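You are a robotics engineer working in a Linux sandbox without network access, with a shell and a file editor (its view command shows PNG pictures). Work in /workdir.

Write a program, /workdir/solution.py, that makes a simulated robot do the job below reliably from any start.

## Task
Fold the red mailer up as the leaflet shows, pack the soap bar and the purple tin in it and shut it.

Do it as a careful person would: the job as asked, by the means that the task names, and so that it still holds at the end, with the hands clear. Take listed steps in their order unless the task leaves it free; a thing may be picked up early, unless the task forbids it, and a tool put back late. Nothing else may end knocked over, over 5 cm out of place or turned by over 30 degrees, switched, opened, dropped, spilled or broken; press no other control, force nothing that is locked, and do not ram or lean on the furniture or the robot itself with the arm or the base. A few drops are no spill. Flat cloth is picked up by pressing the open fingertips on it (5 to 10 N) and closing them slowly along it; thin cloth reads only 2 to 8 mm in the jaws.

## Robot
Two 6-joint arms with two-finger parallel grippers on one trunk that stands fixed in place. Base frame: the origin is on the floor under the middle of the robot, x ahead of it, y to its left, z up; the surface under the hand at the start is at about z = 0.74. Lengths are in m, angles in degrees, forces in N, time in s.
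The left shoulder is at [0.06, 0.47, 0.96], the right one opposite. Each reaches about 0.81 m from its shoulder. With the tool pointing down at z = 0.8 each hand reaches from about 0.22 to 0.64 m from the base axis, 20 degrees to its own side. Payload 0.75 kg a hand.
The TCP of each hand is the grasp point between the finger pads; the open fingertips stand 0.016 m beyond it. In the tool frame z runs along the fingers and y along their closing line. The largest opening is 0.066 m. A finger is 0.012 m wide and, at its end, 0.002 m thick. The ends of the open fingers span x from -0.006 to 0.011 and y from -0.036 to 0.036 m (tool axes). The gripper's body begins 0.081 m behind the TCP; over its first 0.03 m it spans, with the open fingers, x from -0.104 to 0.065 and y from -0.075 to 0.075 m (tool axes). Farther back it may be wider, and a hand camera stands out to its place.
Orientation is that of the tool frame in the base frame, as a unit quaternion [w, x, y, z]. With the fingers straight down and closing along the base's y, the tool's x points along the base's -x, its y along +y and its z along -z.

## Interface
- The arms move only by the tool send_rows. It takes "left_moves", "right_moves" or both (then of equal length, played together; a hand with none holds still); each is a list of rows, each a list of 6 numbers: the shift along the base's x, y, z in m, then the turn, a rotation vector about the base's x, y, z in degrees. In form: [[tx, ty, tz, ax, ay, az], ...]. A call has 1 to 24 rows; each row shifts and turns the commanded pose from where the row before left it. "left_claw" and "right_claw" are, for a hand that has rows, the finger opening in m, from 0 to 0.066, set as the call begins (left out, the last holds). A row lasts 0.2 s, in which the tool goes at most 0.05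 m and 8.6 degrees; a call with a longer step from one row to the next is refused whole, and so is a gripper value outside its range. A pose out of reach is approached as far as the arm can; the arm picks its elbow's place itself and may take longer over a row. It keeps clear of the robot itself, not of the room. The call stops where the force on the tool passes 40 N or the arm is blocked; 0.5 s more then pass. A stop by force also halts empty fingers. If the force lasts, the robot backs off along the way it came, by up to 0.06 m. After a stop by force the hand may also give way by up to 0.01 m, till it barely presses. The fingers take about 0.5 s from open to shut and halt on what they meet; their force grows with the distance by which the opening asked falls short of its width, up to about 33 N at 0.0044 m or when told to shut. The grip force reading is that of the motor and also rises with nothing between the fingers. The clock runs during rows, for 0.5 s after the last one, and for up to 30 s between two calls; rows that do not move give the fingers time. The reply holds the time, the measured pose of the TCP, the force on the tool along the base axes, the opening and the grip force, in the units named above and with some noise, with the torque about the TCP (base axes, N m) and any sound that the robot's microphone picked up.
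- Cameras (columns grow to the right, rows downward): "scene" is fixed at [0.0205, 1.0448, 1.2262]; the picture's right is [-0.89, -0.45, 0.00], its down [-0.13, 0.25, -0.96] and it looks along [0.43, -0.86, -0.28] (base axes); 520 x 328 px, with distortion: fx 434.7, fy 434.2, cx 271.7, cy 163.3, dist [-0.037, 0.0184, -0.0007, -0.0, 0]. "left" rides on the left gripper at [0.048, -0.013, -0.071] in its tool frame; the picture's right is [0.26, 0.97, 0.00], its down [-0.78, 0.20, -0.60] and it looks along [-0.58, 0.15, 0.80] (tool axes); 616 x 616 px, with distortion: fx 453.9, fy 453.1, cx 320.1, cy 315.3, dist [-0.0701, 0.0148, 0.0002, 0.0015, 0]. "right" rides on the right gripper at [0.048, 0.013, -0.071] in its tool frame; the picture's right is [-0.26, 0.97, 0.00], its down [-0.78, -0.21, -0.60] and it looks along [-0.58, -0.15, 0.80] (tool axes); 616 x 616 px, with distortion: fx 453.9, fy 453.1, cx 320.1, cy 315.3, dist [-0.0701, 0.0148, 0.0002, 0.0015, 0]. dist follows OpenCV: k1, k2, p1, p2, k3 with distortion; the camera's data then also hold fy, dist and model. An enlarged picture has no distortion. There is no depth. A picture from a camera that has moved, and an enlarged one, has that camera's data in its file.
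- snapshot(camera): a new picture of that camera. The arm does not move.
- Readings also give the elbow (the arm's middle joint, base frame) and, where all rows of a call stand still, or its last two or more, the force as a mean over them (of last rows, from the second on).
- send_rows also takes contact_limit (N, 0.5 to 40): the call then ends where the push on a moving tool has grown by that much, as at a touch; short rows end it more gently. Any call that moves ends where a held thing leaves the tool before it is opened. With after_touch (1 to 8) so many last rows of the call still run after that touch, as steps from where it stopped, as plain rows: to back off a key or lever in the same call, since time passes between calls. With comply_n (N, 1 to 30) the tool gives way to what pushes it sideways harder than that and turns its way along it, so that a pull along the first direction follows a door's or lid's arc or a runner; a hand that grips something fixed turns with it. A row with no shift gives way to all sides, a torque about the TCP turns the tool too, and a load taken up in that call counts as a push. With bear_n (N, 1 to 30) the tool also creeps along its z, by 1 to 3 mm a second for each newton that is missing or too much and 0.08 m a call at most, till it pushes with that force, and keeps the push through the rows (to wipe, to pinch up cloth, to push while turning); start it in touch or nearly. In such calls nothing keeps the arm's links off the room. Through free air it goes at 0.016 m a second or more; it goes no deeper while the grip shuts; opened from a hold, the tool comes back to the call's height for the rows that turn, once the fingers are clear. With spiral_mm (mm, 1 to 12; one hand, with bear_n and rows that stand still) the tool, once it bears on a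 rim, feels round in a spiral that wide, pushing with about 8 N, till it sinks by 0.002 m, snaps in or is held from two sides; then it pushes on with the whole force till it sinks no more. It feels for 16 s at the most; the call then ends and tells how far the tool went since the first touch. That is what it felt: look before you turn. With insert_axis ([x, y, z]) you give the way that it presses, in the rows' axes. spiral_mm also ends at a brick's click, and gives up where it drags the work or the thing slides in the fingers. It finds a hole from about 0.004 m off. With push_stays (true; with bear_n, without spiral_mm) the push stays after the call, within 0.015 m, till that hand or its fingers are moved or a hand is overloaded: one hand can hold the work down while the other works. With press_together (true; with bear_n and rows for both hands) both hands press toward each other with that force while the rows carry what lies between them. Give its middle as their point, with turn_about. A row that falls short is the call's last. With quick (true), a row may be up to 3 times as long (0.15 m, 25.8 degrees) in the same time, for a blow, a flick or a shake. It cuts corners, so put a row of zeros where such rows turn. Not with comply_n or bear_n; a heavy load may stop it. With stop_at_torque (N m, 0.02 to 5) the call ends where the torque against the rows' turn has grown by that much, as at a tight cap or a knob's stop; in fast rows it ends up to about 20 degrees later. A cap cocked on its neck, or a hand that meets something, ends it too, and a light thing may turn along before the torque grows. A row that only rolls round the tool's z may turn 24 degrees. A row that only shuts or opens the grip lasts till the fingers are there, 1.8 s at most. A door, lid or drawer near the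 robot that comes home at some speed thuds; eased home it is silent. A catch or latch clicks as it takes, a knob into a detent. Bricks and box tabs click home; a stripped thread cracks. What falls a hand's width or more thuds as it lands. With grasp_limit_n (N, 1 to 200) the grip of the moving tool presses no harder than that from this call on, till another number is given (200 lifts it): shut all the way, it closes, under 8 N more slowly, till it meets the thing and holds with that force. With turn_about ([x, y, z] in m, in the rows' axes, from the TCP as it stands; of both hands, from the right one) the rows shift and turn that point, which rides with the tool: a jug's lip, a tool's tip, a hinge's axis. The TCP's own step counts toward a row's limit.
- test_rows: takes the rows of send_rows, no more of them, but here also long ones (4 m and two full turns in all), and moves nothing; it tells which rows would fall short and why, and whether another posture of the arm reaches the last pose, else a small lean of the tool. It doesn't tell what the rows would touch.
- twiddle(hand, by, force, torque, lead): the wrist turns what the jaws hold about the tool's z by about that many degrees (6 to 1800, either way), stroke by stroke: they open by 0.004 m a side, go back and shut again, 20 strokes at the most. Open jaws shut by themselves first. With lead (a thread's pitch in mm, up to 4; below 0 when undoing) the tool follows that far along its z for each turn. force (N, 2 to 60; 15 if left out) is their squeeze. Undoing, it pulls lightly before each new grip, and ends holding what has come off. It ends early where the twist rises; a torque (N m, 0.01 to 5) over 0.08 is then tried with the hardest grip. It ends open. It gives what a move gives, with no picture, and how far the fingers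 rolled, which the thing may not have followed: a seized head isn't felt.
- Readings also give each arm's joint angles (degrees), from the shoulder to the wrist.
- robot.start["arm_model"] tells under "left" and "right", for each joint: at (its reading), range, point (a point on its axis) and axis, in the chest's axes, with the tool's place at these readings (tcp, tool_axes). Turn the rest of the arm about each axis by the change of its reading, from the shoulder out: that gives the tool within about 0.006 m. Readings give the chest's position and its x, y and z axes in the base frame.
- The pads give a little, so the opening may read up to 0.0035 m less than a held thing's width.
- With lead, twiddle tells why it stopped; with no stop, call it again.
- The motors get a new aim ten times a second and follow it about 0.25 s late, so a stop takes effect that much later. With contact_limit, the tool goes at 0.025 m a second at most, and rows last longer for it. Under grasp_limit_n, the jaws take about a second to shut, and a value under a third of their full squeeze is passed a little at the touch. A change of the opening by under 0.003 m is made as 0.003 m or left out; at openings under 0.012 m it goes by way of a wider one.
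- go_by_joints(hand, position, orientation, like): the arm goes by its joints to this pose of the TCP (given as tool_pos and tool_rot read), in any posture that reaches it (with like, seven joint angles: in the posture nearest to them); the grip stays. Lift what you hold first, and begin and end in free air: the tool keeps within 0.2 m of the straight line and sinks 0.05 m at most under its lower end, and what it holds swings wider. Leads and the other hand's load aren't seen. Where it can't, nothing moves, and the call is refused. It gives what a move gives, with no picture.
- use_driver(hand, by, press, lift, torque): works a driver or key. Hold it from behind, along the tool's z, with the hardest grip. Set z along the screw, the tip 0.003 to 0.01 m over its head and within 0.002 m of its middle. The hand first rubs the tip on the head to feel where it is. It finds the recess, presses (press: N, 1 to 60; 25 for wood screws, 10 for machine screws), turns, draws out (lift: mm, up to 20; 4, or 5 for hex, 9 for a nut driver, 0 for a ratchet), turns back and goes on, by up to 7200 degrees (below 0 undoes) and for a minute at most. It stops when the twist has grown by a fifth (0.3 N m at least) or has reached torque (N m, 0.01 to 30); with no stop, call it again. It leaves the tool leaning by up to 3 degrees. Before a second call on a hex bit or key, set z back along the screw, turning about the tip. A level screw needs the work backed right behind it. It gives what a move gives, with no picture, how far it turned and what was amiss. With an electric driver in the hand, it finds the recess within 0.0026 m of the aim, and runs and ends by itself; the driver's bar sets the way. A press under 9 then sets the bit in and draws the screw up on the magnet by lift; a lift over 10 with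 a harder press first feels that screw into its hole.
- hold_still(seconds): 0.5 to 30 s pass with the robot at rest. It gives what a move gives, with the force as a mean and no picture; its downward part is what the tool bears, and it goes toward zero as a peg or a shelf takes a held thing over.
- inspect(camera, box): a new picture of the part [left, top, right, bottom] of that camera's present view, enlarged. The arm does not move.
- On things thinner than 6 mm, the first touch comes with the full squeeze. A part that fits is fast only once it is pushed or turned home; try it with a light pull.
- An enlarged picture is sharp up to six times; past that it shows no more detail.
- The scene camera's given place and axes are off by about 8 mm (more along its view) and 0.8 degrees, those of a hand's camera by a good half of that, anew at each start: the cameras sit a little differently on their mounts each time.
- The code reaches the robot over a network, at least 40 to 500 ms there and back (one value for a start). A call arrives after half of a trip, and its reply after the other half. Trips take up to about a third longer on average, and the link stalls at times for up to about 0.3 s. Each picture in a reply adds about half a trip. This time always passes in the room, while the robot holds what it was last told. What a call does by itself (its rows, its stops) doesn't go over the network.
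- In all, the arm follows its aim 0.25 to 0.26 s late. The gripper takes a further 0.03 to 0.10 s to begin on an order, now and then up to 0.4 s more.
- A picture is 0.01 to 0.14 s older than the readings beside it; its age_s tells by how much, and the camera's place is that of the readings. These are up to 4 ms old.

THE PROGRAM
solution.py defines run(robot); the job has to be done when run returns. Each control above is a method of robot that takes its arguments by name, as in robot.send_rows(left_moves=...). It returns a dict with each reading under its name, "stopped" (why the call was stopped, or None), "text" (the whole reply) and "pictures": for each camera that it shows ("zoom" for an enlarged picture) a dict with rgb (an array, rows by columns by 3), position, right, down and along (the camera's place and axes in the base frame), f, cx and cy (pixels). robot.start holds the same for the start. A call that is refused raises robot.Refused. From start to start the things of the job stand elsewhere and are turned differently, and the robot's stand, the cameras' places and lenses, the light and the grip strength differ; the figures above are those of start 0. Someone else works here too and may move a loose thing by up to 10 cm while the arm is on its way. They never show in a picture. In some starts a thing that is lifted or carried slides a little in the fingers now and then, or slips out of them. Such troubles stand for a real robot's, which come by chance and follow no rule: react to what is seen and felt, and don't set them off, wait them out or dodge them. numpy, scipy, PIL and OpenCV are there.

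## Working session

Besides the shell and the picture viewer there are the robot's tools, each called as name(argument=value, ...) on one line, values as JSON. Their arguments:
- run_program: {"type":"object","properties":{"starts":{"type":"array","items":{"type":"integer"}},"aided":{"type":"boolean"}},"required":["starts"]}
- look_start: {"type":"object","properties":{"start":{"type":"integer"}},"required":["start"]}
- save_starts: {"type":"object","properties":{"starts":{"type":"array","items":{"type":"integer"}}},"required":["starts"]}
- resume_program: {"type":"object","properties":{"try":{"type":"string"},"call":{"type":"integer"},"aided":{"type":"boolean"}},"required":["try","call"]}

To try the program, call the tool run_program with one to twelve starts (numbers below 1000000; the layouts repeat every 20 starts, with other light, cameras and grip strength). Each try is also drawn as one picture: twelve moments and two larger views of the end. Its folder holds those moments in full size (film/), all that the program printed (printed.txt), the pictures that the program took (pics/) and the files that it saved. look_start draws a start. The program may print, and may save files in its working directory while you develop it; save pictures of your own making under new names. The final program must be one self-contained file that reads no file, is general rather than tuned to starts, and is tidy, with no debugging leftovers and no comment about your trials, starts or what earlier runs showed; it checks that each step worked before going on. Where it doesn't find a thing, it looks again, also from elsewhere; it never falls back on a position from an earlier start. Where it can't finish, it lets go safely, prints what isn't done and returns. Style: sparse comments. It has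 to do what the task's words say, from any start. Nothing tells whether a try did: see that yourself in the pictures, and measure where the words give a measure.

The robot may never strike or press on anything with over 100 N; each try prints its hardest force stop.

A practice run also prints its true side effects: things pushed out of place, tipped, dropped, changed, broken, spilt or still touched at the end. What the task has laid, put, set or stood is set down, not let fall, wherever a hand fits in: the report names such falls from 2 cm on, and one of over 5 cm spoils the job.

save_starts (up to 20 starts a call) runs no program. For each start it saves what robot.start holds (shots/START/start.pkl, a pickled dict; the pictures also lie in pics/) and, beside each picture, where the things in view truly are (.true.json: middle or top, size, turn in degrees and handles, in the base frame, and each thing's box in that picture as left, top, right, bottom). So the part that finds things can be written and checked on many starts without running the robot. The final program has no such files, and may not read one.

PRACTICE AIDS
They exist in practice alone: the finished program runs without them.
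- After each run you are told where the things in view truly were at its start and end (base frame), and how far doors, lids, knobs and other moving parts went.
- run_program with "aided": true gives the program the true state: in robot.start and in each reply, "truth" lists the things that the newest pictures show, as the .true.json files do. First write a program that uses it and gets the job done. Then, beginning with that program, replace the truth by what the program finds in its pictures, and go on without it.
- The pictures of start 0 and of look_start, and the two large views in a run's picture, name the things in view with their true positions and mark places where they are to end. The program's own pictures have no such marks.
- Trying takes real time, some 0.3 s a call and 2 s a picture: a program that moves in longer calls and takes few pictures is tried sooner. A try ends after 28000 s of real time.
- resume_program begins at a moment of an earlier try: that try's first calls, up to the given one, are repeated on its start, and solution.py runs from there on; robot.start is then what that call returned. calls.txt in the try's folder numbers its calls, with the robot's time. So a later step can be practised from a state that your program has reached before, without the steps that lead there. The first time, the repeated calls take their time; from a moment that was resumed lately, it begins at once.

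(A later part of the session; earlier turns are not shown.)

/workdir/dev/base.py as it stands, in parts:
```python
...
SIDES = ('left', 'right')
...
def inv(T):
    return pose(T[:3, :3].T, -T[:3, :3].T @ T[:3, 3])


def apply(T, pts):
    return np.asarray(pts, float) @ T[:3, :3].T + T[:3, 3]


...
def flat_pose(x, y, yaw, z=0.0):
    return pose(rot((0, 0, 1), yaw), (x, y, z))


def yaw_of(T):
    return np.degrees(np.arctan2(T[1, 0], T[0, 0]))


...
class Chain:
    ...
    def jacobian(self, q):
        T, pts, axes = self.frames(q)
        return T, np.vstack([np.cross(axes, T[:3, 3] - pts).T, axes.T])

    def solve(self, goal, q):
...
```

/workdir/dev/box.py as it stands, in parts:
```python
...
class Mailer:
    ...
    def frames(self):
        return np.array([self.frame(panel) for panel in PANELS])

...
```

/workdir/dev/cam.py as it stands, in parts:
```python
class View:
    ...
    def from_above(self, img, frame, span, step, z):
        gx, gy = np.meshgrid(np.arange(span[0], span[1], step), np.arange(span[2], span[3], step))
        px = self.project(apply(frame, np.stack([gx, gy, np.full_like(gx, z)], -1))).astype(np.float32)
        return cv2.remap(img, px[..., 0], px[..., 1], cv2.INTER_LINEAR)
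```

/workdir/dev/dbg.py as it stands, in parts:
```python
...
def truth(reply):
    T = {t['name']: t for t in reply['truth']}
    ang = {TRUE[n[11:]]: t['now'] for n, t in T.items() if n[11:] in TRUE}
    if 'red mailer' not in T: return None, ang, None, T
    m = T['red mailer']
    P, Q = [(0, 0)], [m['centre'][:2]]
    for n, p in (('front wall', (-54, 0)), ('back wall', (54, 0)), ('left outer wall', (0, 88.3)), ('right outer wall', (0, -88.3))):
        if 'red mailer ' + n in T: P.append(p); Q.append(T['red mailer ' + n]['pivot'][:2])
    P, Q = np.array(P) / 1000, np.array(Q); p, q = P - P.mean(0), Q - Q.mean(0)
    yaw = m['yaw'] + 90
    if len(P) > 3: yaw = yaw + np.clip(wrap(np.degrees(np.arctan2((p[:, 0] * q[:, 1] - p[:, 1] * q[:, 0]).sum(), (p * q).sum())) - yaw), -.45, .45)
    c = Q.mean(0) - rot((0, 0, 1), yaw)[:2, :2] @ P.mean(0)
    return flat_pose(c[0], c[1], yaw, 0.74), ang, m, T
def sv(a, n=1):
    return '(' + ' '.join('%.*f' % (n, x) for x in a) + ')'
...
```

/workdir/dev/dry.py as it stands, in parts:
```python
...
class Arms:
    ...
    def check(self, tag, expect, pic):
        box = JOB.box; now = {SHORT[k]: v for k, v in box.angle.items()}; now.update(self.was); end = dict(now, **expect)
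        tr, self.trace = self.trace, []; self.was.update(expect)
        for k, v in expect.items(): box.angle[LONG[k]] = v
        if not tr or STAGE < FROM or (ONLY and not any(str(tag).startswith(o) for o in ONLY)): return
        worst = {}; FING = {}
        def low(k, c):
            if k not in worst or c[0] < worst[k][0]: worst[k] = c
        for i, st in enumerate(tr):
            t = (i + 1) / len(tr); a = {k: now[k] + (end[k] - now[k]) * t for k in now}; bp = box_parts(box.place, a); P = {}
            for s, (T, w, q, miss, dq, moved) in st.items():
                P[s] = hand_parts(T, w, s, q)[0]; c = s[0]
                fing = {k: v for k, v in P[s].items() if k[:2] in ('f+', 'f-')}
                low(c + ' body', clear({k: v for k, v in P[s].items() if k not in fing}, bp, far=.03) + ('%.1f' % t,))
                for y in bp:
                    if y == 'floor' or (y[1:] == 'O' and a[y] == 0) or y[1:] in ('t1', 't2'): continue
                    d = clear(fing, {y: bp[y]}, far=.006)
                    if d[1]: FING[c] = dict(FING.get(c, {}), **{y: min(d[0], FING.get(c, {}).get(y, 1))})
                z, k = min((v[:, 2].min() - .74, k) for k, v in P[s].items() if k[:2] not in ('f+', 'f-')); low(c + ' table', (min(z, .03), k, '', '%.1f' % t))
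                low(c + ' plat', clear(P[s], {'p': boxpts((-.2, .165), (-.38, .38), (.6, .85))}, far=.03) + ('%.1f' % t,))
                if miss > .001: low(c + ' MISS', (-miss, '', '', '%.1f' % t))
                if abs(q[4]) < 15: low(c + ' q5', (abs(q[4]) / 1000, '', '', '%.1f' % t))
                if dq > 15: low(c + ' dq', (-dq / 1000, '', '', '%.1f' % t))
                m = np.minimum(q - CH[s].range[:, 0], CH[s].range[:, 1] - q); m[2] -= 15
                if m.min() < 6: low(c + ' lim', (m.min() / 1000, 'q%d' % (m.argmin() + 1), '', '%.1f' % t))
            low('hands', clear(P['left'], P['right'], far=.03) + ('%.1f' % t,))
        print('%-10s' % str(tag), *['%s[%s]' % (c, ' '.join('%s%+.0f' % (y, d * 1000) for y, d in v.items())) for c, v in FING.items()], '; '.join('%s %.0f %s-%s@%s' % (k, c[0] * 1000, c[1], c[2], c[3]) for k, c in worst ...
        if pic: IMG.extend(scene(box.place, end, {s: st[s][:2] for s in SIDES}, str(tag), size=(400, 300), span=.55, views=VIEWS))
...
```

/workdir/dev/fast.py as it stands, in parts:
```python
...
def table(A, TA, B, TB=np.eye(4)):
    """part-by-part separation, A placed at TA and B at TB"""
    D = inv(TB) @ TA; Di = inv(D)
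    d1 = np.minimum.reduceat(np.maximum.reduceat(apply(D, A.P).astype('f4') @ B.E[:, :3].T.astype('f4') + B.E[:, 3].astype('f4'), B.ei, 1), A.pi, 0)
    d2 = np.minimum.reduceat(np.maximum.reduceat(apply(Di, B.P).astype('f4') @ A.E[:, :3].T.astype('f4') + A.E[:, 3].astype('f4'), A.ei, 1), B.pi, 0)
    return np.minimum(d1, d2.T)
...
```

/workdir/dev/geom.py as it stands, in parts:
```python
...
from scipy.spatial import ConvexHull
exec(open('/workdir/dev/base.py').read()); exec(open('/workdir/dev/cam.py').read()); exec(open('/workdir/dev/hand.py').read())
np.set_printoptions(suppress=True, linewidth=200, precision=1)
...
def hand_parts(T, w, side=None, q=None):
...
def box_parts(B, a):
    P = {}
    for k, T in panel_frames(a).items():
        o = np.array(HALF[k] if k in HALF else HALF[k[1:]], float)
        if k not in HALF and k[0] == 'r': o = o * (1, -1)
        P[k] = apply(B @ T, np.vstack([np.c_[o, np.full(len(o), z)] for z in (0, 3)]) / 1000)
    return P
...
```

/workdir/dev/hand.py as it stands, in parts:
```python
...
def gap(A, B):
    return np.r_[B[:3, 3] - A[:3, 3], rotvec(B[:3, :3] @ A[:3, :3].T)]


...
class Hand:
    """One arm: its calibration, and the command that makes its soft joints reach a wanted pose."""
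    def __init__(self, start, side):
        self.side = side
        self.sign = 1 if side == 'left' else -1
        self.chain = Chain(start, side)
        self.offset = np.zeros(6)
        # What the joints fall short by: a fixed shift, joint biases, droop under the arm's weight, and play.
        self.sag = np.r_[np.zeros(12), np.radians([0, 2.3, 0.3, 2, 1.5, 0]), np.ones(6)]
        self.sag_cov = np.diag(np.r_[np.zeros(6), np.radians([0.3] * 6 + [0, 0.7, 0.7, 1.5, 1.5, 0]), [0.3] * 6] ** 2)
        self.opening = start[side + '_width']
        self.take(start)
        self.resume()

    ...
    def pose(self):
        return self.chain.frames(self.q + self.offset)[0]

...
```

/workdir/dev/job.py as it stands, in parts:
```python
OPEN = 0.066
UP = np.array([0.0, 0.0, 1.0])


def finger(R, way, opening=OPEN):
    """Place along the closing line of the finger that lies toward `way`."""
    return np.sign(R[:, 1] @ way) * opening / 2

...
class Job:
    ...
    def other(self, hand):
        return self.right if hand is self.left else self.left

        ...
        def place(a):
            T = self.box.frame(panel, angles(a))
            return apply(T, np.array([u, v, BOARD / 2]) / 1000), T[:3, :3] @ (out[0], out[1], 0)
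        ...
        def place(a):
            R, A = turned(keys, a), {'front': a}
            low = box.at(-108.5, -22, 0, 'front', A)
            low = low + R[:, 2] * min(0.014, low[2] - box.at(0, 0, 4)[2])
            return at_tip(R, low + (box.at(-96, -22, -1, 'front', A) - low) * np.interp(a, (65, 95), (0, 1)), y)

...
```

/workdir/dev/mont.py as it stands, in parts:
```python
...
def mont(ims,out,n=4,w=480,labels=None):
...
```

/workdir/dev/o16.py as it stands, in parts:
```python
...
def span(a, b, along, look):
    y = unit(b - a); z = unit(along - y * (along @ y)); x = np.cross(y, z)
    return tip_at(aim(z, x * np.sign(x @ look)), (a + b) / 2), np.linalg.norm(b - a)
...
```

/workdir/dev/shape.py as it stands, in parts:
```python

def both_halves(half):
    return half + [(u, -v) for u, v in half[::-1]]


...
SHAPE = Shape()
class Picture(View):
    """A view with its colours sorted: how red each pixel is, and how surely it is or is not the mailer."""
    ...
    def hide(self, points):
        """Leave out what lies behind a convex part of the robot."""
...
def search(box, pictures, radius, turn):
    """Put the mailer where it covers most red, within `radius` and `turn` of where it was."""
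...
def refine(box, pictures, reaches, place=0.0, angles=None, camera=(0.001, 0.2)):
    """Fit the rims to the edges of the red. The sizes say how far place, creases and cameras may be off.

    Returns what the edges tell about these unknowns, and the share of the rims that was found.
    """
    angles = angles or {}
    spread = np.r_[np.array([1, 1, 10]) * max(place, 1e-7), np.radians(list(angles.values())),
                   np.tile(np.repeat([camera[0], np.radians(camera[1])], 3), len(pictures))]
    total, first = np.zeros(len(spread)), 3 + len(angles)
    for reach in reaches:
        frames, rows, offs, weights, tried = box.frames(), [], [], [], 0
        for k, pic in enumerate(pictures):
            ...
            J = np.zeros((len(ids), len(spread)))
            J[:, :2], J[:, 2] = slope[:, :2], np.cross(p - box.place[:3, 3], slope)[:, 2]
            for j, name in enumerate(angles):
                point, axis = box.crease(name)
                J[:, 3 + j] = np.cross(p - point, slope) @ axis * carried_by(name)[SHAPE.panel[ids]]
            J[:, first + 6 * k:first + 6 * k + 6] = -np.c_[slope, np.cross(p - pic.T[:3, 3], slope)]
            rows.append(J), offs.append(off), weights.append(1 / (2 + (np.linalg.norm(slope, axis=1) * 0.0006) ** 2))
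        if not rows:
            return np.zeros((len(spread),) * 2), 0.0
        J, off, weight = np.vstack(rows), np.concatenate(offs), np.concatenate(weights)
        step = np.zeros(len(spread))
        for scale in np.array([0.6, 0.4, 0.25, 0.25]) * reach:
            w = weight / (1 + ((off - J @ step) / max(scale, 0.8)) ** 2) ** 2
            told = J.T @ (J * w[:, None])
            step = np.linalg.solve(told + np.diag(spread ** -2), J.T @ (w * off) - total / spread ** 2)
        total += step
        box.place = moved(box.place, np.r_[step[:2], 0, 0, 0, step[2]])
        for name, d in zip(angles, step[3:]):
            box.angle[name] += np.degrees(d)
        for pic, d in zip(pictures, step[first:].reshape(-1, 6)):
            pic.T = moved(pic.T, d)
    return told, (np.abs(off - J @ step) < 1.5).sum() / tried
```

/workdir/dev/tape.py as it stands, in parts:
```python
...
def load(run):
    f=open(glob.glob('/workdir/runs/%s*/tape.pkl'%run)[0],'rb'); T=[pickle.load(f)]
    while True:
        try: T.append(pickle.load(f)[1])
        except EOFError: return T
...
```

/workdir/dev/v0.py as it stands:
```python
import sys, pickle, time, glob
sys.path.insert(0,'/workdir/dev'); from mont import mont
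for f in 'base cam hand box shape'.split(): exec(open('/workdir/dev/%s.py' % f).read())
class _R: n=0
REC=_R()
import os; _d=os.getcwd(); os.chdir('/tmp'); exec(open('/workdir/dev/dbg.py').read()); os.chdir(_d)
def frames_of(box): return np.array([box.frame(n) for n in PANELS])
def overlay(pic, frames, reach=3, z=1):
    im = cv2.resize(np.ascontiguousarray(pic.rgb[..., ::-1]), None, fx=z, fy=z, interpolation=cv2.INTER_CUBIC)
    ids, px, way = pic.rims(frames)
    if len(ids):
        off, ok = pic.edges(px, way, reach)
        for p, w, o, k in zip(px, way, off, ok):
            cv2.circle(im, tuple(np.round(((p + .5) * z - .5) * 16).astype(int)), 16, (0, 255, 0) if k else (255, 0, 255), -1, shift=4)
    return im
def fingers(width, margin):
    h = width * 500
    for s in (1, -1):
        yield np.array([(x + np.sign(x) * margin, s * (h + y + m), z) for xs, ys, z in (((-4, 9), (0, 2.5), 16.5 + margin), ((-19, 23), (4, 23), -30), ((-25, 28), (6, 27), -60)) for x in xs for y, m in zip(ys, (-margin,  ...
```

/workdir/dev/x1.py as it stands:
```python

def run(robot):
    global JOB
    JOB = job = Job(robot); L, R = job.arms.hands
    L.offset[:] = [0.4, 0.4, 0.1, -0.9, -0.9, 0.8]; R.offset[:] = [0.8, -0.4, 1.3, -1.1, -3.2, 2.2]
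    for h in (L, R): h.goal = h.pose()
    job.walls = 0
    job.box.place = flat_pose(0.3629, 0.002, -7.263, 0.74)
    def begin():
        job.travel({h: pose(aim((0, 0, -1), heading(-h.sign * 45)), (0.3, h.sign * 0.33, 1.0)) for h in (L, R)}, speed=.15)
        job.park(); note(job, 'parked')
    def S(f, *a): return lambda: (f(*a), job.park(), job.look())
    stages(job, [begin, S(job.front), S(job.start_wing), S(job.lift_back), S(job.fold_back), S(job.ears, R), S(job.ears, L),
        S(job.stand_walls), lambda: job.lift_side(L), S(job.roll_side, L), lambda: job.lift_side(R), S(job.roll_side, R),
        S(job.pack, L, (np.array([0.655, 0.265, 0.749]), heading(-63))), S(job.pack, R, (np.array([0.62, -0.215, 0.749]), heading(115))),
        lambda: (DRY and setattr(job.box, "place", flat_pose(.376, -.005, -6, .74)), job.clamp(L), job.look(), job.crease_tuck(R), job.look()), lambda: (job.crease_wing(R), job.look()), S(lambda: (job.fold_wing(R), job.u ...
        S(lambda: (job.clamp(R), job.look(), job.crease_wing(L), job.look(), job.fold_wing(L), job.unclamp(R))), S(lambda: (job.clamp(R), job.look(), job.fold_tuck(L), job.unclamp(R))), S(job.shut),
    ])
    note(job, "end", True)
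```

View /workdir/pics/a.png

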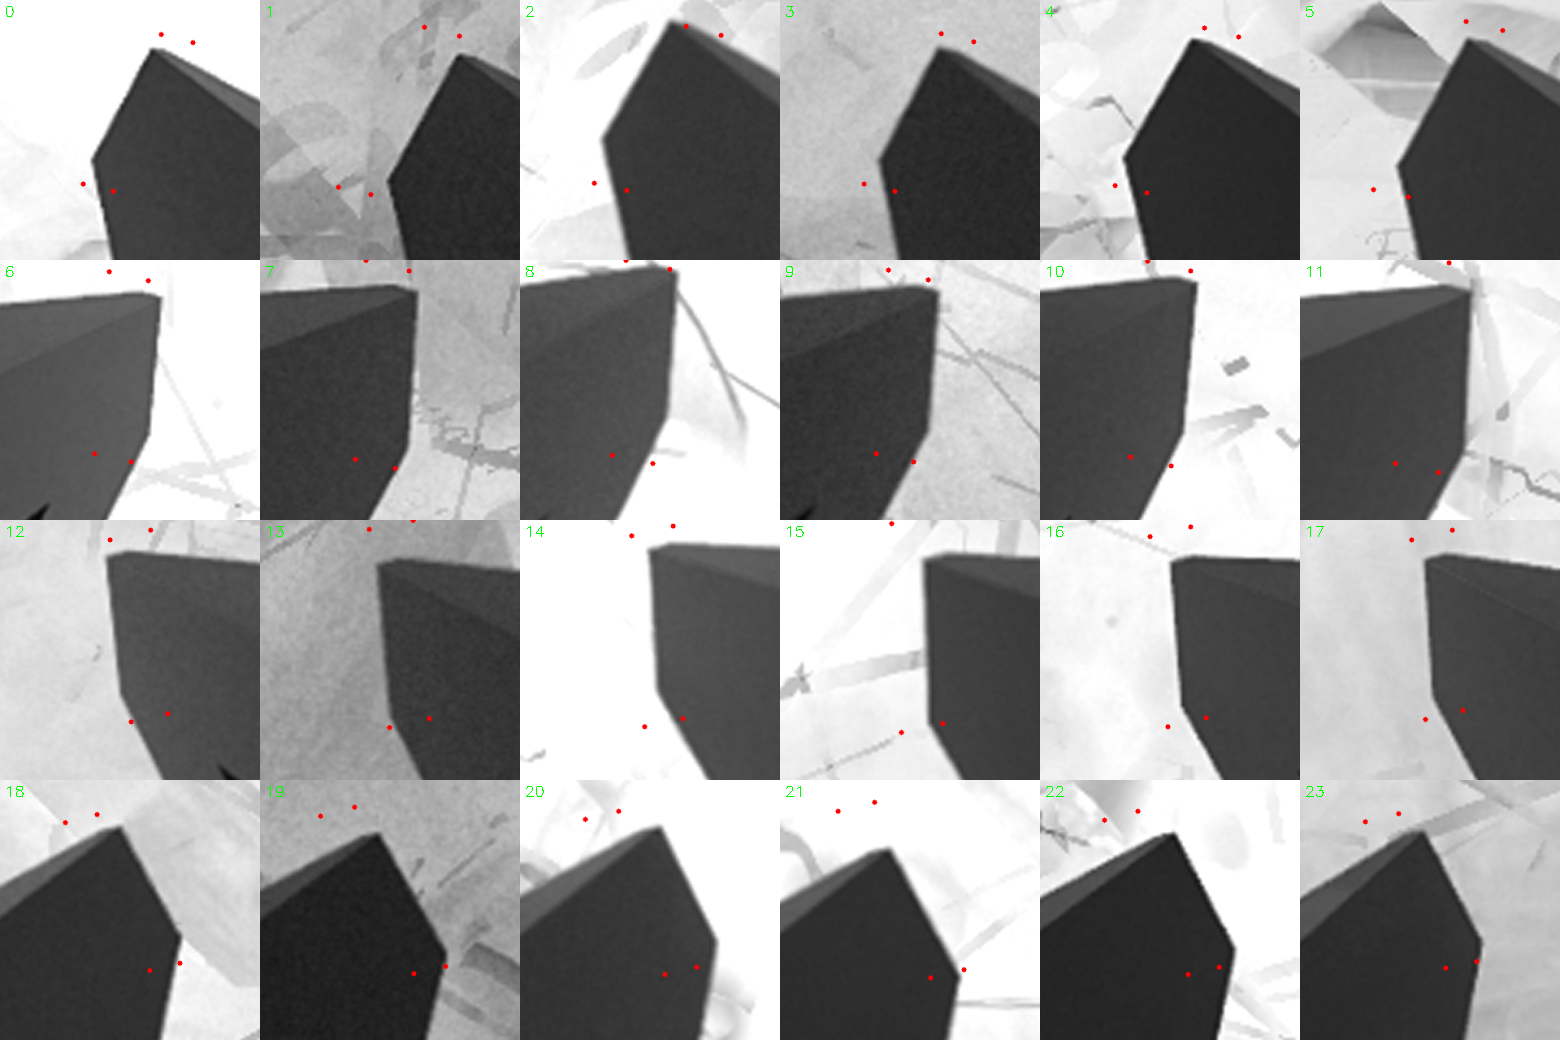

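```bash
cd /workdir
cat > dev/hmap.py <<'EOF'
src=open('/workdir/dev/dry.py').read()
src=src.replace("        if not tr or STAGE < FROM","        TR.extend((STAGE,st) for st in tr)\n        if True or STAGE < FROM").replace("run(robot)","TR=[]; run(robot)")
exec(src)
gx,gy=np.meshgrid(np.arange(.2,.75,.005),np.arange(-.45,.45,.005),indexing='ij'); H=np.full(gx.shape,1.); G=np.stack([gx,gy],-1)
for stage,st in TR:
    if stage in (12,13): continue
    for s,(T,w,q,miss,dq,moved) in st.items():
        if not moved: continue
        for k,V in hand_parts(T,w,s,q)[0].items():
            if V[:,2].min()>.80: continue
            eq=ConvexHull(V).equations; lo=eq[eq[:,2]<-1e-6]; hi=eq[eq[:,2]>=-1e-6]
            z=(-(G@lo[:,:2].T+lo[:,3])/lo[:,2]).max(-1); ok=((G@hi[:,:2].T+z[...,None]*hi[:,2]+hi[:,3])<.003).all(-1)
            H=np.where(ok,np.minimum(H,z-.74),H)
im=np.dstack([np.where(H<.028,0,np.where(H<.038,120,np.where(H<.06,200,255)))]*3).astype(np.uint8)
im=cv2.resize(im,None,fx=8,fy=8,interpolation=cv2.INTER_NEAREST)
P=lambda x,y:(int((y+.45)*1600),int((x-.2)*1600))
for x in np.arange(.2,.75,.05): cv2.line(im,P(x,-.45),P(x,.45),(255,150,0),1); cv2.putText(im,'%.2f'%x,P(x+.01,-.45),0,.5,(255,0,0),1)
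for y in np.arange(-.4,.45,.05): cv2.line(im,P(.2,y),P(.75,y),(255,150,0),1); cv2.putText(im,'%.2f'%y,P(.74,y),0,.5,(255,0,0),1)
for V in box_parts(flat_pose(.3629,.002,-7.26,.74),{}).values(): cv2.polylines(im,[cv2.convexHull(np.array([P(*v[:2]) for v in V]))],True,(0,0,255),1)
import json
for i in range(20):
    seen={}
    for f in ('scene','left','right'):
        for t in (lambda d:d if isinstance(d,list) else d['things'])(json.load(open('/workdir/shots/%d/pics/000_%s.true.json'%(i,f)))): seen[t['name']]=t
    for n,t in seen.items():
        if n in('soap bar','purple tin') or 'slab' in n: cv2.circle(im,P(*t['centre'][:2]),5,(0,160,0) if 'slab' in n else (200,0,200),-1)
        if i==7 and 'red mailer' not in n: print(n,t.get('centre'),t.get('size'))
cv2.imwrite('/workdir/pics/a.png',im)
EOF
python3 dev/hmap.py dev/job.py dev/x1.py
```

```text
soap bar [0.621, 0.291, 0.749] [0.07, 0.042, 0.018]
purple tin [0.501, -0.124, 0.749] [0.07, 0.042, 0.018]
orange salt slab [0.33, -0.334, 0.753] [0.106, 0.058, 0.026]
pink salt slab [0.42, -0.336, 0.753] [0.075, 0.058, 0.026]
```

View /workdir/pics/a.png

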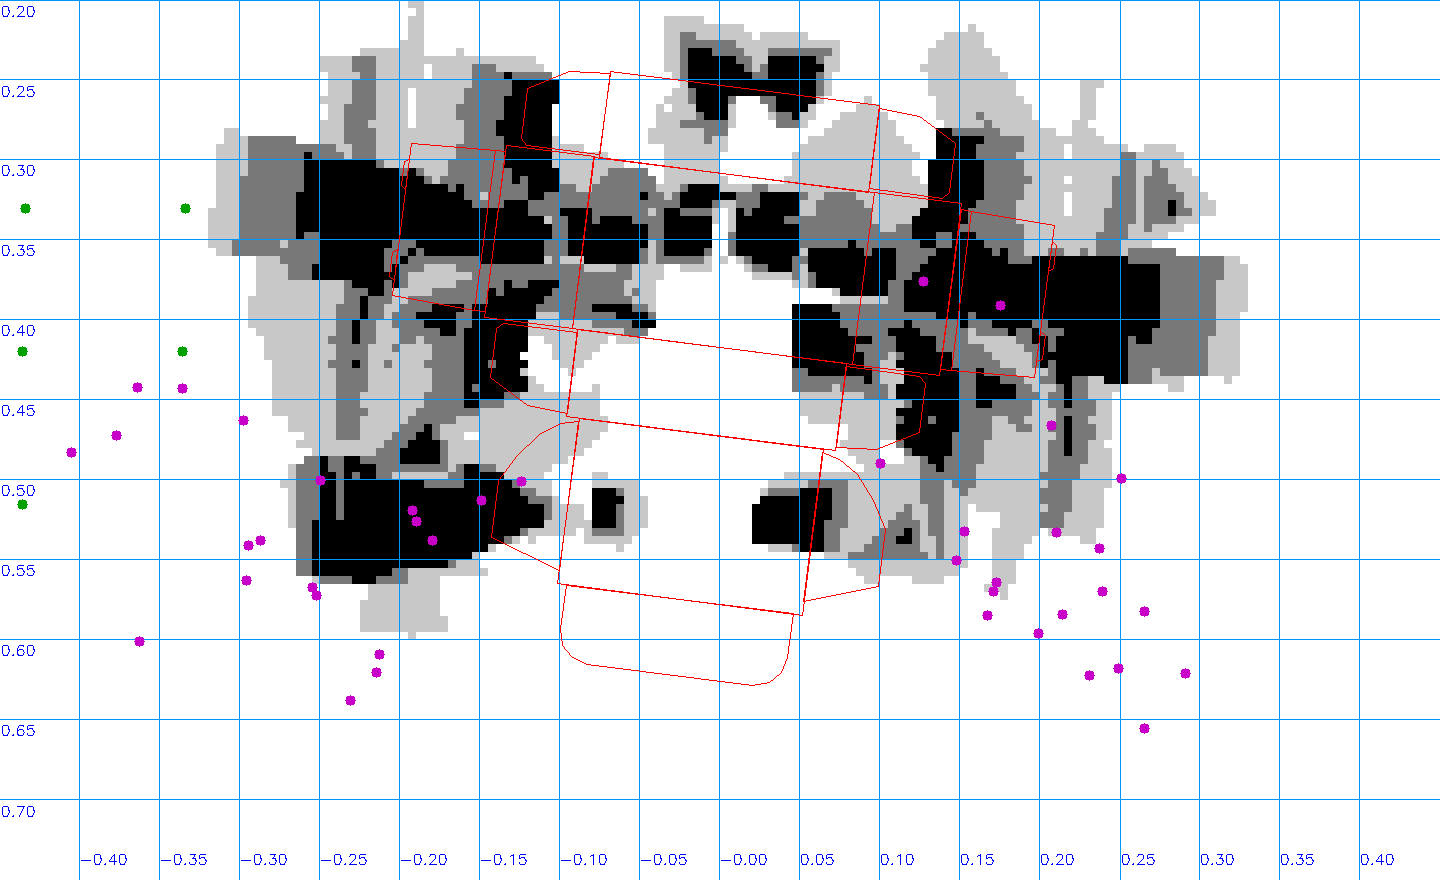

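```bash
cd /workdir; cat > dev/v5.py <<'EOF'
exec(open('/workdir/dev/v0.py').read())
ims=[]
for st in range(20):
    s=pickle.load(open('shots/%d/start.pkl'%st,'rb')); p=Picture(s['pictures']['scene'])
    im=p.from_above(p.rgb,np.eye(4),(.15,.85,-.55,.55),.002,.74).transpose(1,0,2)[...,::-1].copy()
    P=lambda x,y:(int((y+.55)*500),int((x-.15)*500))
    for x in np.arange(.2,.85,.1): cv2.line(im,P(x,-.55),P(x,.55),(255,255,255),1)
    for y in np.arange(-.5,.55,.1): cv2.line(im,P(.15,y),P(.85,y),(0,255,0) if abs(y)<.01 else (255,255,255),1)
    ims.append(im)
mont(ims,'pics/a.png',4,480)
EOF
python3 dev/v5.py
```

```text
(no output)
```

View /workdir/pics/a.png

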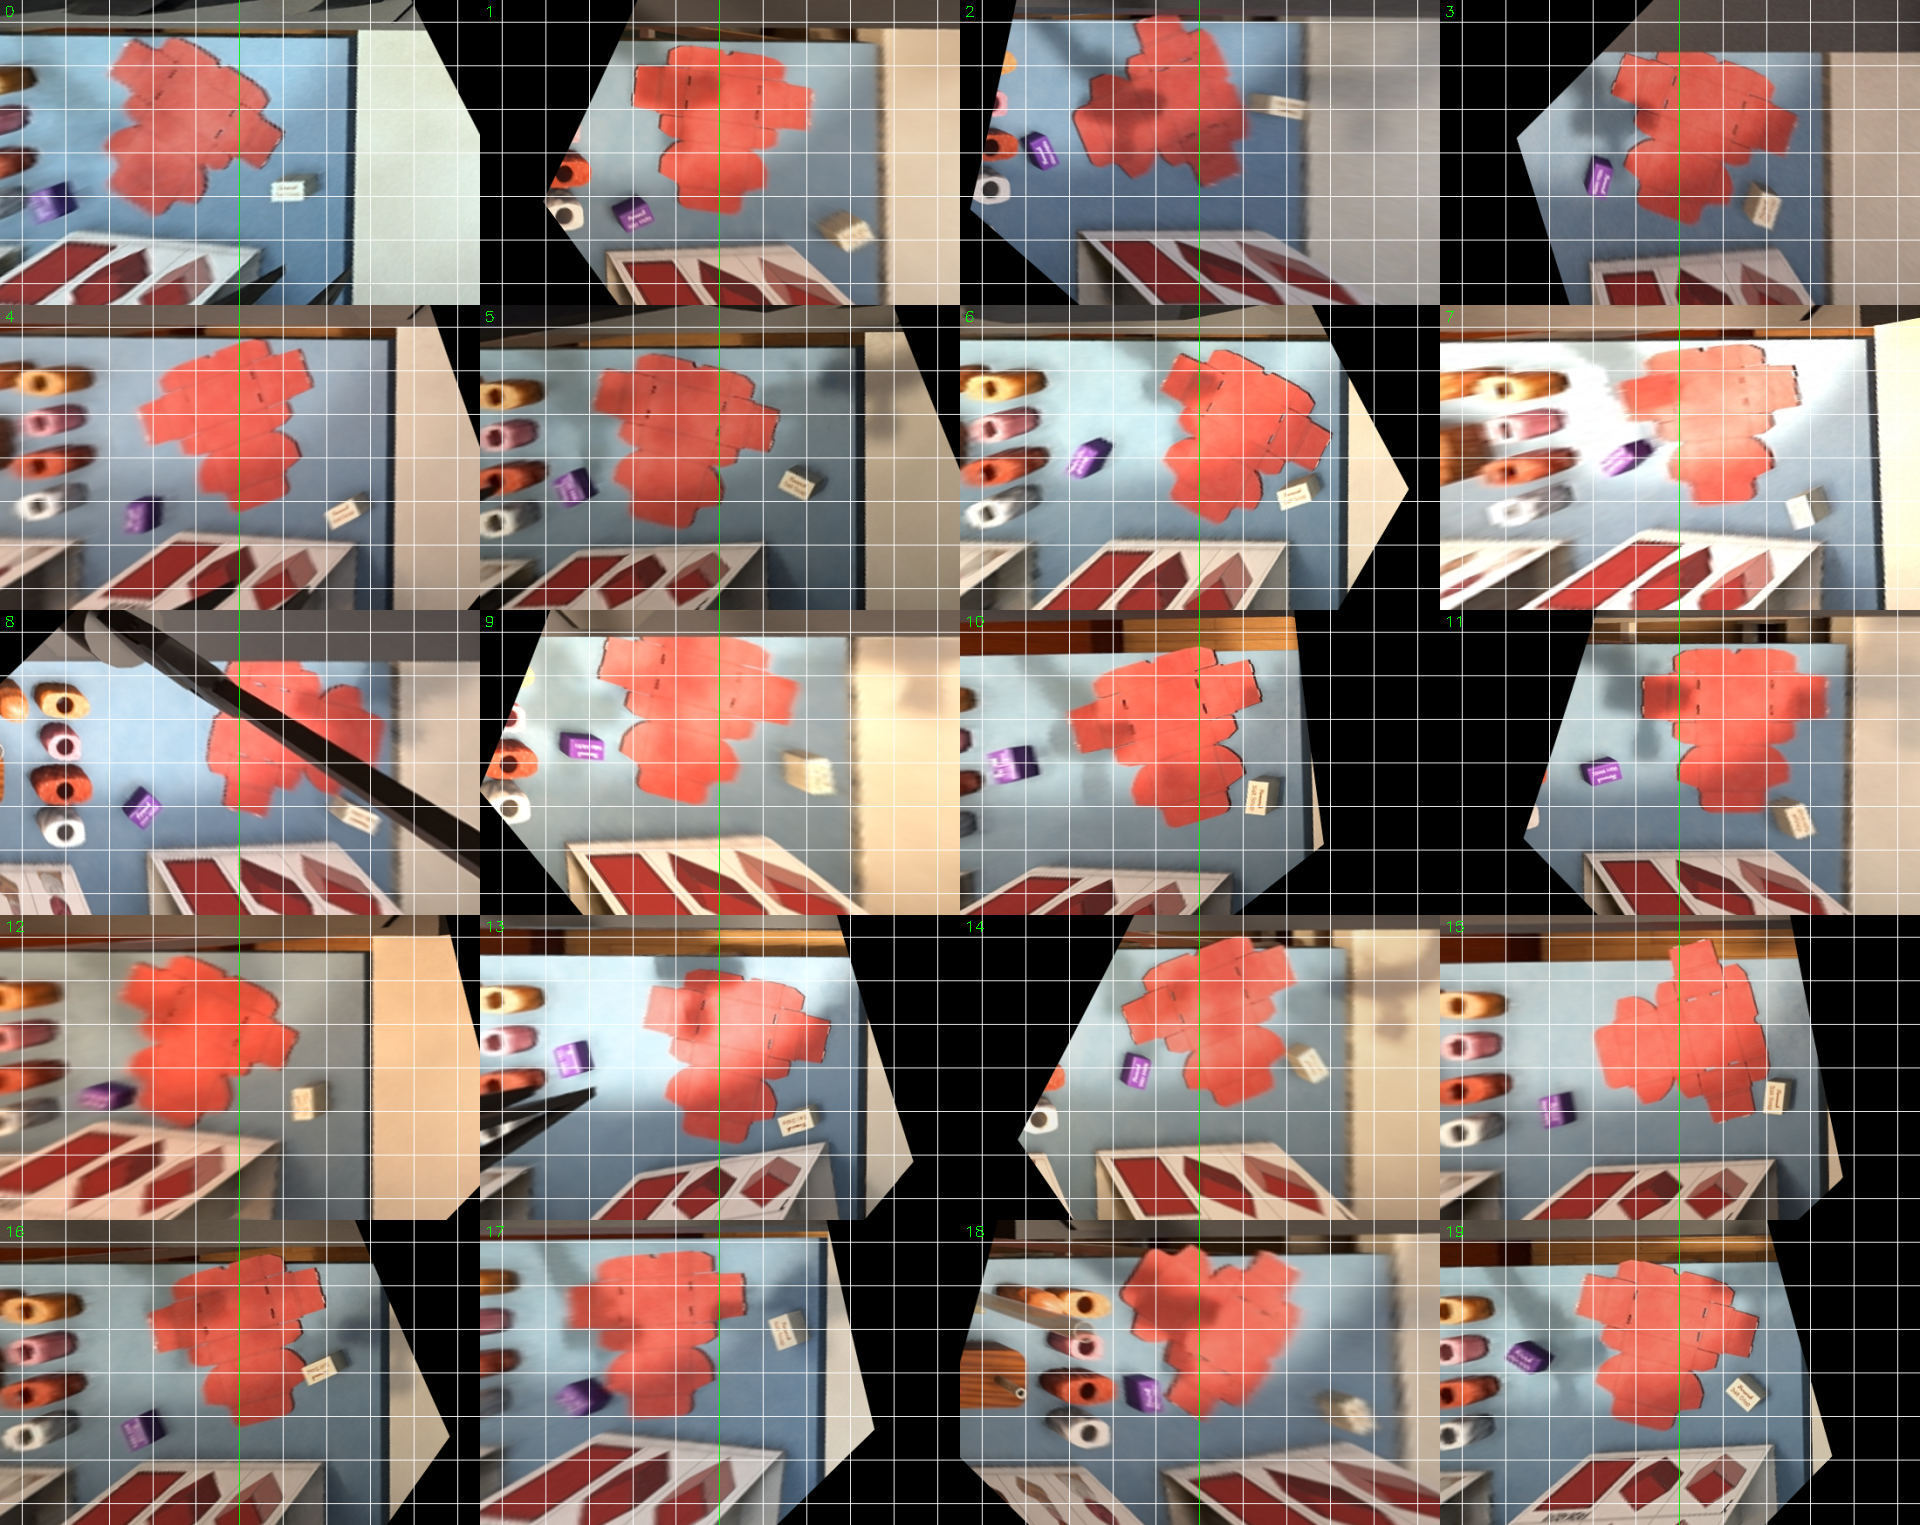

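```bash
cd /workdir
cat > dev/eyes.py <<'EOF'


TABLE = 0.74
ITEM = np.array([0.070, 0.042, 0.018])
CELL, AREA = 0.004, (0.16, 0.76, -0.56, 0.48)


def cells(points):
    """Column and row in the map of the table."""
    return (np.asarray(points)[..., :2] - (AREA[0], AREA[2])) / CELL


def patch(points, grow=0.0):
    """Map of the table with the convex hull of the points filled in."""
    area = np.zeros((round((AREA[3] - AREA[2]) / CELL), round((AREA[1] - AREA[0]) / CELL)), np.uint8)
    cv2.fillConvexPoly(area, cv2.convexHull(np.round(cells(points)).astype(np.int32)), 1)
    return grown(area, grow)


def grown(area, by):
    return cv2.distanceTransform((area == 0).astype(np.uint8), cv2.DIST_L2, 3) * CELL <= by


def block(size):
    return np.array([(x, y, z) for x in (-0.5, 0.5) for y in (-0.5, 0.5) for z in (0, 1)]) * size


def finger_hulls(opening, margin):
    for s in (1, -1):
        yield np.array([(x + np.sign(x) * margin, s * (opening * 500 + y + m), z)
                        for xs, ys, z in (((-4, 9), (0, 2.5), 16.5 + margin), ((-19, 23), (4, 23), -30), ((-25, 28), (6, 27), -60))
                        for x in xs for y, m in zip(ys, (-margin, margin))]) / 1000


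class Shot(Picture):
    """A hand camera's picture, placed by the arm's calibration."""

    def __init__(self, pic, hand):
        super().__init__(pic)
        self.hand, self.q, self.held = hand, hand.q.copy(), inv(hand.read) @ self.read
        self.locate()
        for hull in finger_hulls(hand.width, 2 if hand.mount[:3, 3].any() else 4):
            self.hide(apply(hand.pose(), hull))

    def locate(self):
        self.T = self.hand.chain.frames(self.q + self.hand.offset)[0] @ self.held @ self.hand.mount


def adjust(box, fits, hands):
    """Find the joints' offsets, the cameras' mounts and the blank's place that agree with all fitted views."""
    spread = np.r_[np.tile(np.r_[np.radians([3] * 6), [0.004] * 3, np.radians([0.5] * 3)], 2), 0.05, 0.05, 0.2]
    for _ in range(5):
        known = np.concatenate([np.r_[np.radians(h.offset), gap(np.eye(4), h.mount)] for h in hands] + [np.zeros(3)])
        A, b = np.diag(spread ** -2), -known / spread ** 2
        for shot, (seen, told) in fits.items():
            shot.locate()
            T, moves = shot.hand.chain.jacobian(shot.q + shot.hand.offset)
            moves[:3] += np.cross(moves[3:].T, shot.T[:3, 3] - T[:3, 3]).T
            J, k = np.zeros((6, 27)), 12 * hands.index(shot.hand)
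            J[:, k:k + 6], J[:, k + 6:k + 12] = moves, np.kron(np.eye(2), shot.T[:3, :3])
            J[:2, 24:26], J[:, 26] = -np.eye(2), -np.r_[np.cross(UP, shot.T[:3, 3] - box.place[:3, 3]), UP]
            W = np.linalg.inv(2 * np.linalg.inv(told + np.eye(6)) + moves @ moves.T * 8e-7 + np.eye(6) * 6e-8)
            e = gap(shot.T, box.place @ seen)
            W = W / np.sqrt(1 + e @ W @ e / 20)
            A, b = A + J.T @ W @ J, b + J.T @ W @ e
        step = np.linalg.solve(A, b)
        for h, d in zip(hands, step[:24].reshape(2, 12)):
            h.offset, h.mount = h.offset + np.degrees(d[:6]), moved(h.mount, d[6:])
        box.place = moved(box.place, np.r_[step[24:26], 0, 0, 0, step[26]])


def calibrate(box, shots, hands):
    """Calibrate the arms on their views of the flat blank; returns the views that fit."""
    fits = {}
    for shot in shots * 2:
        if shot in fits:
            continue
        shot.locate()
        if not any(other.hand is shot.hand for other in fits):
            there = Mailer(box.place)
            search(there, [shot], 0.025, 0)
            shot.T = box.place @ inv(there.place) @ shot.T
        told, share, count = refine(box, [shot], (36, 28, 20, 12, 8, 5, 3, 3), camera=(0.01, 3))
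        if share > 0.5 and count > 60:
            fits[shot] = inv(box.place) @ shot.T, told[3:, 3:]
            adjust(box, fits, hands)
    for shot in shots:
        shot.locate()
    return list(fits)


def blueness(rgb):
    r, g, b = np.moveaxis(cv2.GaussianBlur(rgb.astype(np.float32), (0, 0), 1.2), -1, 0)
    return r, g, b, (b - r) / (r + g + b + 20)


def colours(shot):
    """Masks of the table's blue, the soap's cream and the tin's purple."""
    r, g, b, blue = blueness(shot.rgb)
    light = r + g + b
    purple = (r - g > 0.035 * light) & (b - g > 0.07 * light) & (light > 60)
    cool = (blue > -0.01) & (g > r) & (light > 110) & ~purple & (shot.open > 0)
    cream = (blue < -0.02) & (g > 0.72 * r) & (g > b) & (light > 200)
    return cool, cream, purple


def free_table(box, shots):
    """Map of where the views show bare table or the mailer, and of the table top as a whole."""
    bare = seen = 0
    for shot in shots:
        weight = shot.from_above(shot.open, np.eye(4), AREA, CELL, TABLE)
        bare, seen = bare + weight * shot.from_above(colours(shot)[0].astype(np.float32), np.eye(4), AREA, CELL, TABLE), seen + weight
    return bare, seen
EOF
python3 - <<'EOF'
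s=open('/workdir/dev/shape.py').read()
s=s.replace("return np.zeros((len(spread),) * 2), 0.0\n","return np.zeros((len(spread),) * 2), 0.0, 0\n")
s=s.replace("    return told, (np.abs(off - J @ step) < 1.5).sum() / tried","    count = (np.abs(off - J @ step) < 1.5).sum()\n    return told, count / tried, count")
s=s.replace("and the share of the rims that was found.","and the share and number of the rim points that were found.")
s=s.replace("\n\ndef both_halves","\n\nUP = np.array([0.0, 0.0, 1.0])\n\n\ndef both_halves",1)
open('/workdir/dev/shape.py','w').write(s)
s=open('/workdir/dev/hand.py').read()
s=s.replace("        self.offset = np.zeros(6)\n","        self.offset, self.mount = np.zeros(6), np.eye(4)\n")
open('/workdir/dev/hand.py','w').write(s)
s=open('/workdir/dev/cam.py').read()
s=s.replace("np.arange(span[0], span[1], step), np.arange(span[2], span[3], step))","np.arange(span[0], span[1] - step / 2, step), np.arange(span[2], span[3] - step / 2, step))")
s=s.replace("        return cv2.remap(img, px[..., 0]","        return cv2.remap(img, px[..., 0]")
open('/workdir/dev/cam.py','w').write(s)
s=open('/workdir/dev/v0.py').read().replace("box shape'","box shape eyes'")
s+='''
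def load(st, keep=None):
    start, out = pickle.load(open(glob.glob('runs/05*_start%d/views.pkl'%st)[0],'rb'))
    H={s:Hand(start,s) for s in SIDES}; shots=[]
    for i,r in enumerate(out[:-1]):
        if keep and i//2 not in keep: continue
        h=H[r['side']]; h.q,h.read=r['q'],r['read']; shots.append(Shot(r['pic'],h))
    box=Mailer(flat_pose(.37,0,0,.74)); search(box,shots[:2]+[Picture(out[-1]['pic'])],.2,180)
    good=calibrate(box,shots,list(H.values()))
    T={t['name']:t for r in out for t in r['truth']}
    return box,shots,good,H,T
'''
open('/workdir/dev/v0.py','w').write(s)
EOF
cat > dev/v6.py <<'EOF'
exec(open('/workdir/dev/v0.py').read())
ims=[]
for st in (0,2,7,8,18,29):
    t=time.time(); box,shots,good,H,T=load(st)
    tp=np.load('dev/true_poses.npy')[st%20]; d=inv(flat_pose(tp[0],tp[1],np.degrees(tp[2]),.74))@box.place
    print(st,[sum(s.hand is h for s in good) for h in H.values()],sv(d[:2,3]*1000),'%.2f'%yaw_of(d),*[sv(h.offset)+sv(h.mount[:3,3]*1000) for h in H.values()],'%.1fs'%(time.time()-t))
    pickle.dump((box,shots,T),open('/tmp/shots%d.pkl'%st,'wb'))
    bare,seen=free_table(box,shots)
    col=sum(s.from_above(s.rgb*s.open[...,None],np.eye(4),AREA,CELL,TABLE) for s in shots)/np.maximum(seen,.1)[...,None]
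    cr=[sum(s.from_above(colours(s)[k]*s.open,np.eye(4),AREA,CELL,TABLE+.014) for s in shots)/np.maximum(seen,.1) for k in (1,2)]
    ims+= [np.clip(x,0,255).astype(np.uint8).transpose(1,0,2).copy() for x in (col[...,::-1],np.dstack([bare/np.maximum(seen,.1)*255]*3),np.dstack([cr[1]*255,cr[0]*255,(seen<2)*128]))]
mont(ims,'pics/a.png',3,520)
EOF
python3 dev/v6.py
```

```text
0 [11, 12] (3.8 1.9) 0.38 (0.3 0.2 -0.5 -0.3 -0.8 -1.8)(-2.7 3.4 -3.9) (0.6 -0.1 0.1 -1.5 -1.3 3.1)(4.6 1.4 -2.0) 2.4s
2 [9, 12] (-4.0 3.5) 0.90 (-1.1 0.1 -0.4 1.3 2.6 2.5)(-1.2 1.0 5.9) (1.1 -0.0 -0.0 -0.2 -2.2 -0.5)(5.4 -1.0 5.3) 2.2s
7 [12, 10] (-2.2 0.9) -0.22 (1.5 -0.1 0.2 -3.5 -0.4 0.9)(-3.9 -3.5 7.1) (1.4 -0.1 0.2 -3.3 -0.1 2.2)(-2.3 5.3 1.2) 2.4s
8 [12, 10] (4.9 -3.1) 0.75 (-1.3 -0.3 0.3 2.3 0.0 -0.9)(-0.4 2.2 -1.8) (0.9 -0.3 0.3 0.3 -3.4 -2.7)(-1.1 -0.1 9.5) 2.2s
18 [12, 12] (1.9 -1.7) -0.01 (0.7 -0.0 -0.1 -1.3 0.5 2.6)(-5.9 -0.5 4.7) (0.8 0.1 -0.1 -2.2 0.5 0.1)(1.6 4.4 1.0) 2.4s
29 [9, 12] (6.8 2.7) 0.03 (1.1 0.0 -0.1 -2.4 -2.2 -3.7)(-1.9 -0.2 10.8) (0.3 0.0 -0.1 -0.3 -1.9 0.4)(-1.2 -2.1 -0.6) 2.2s
```

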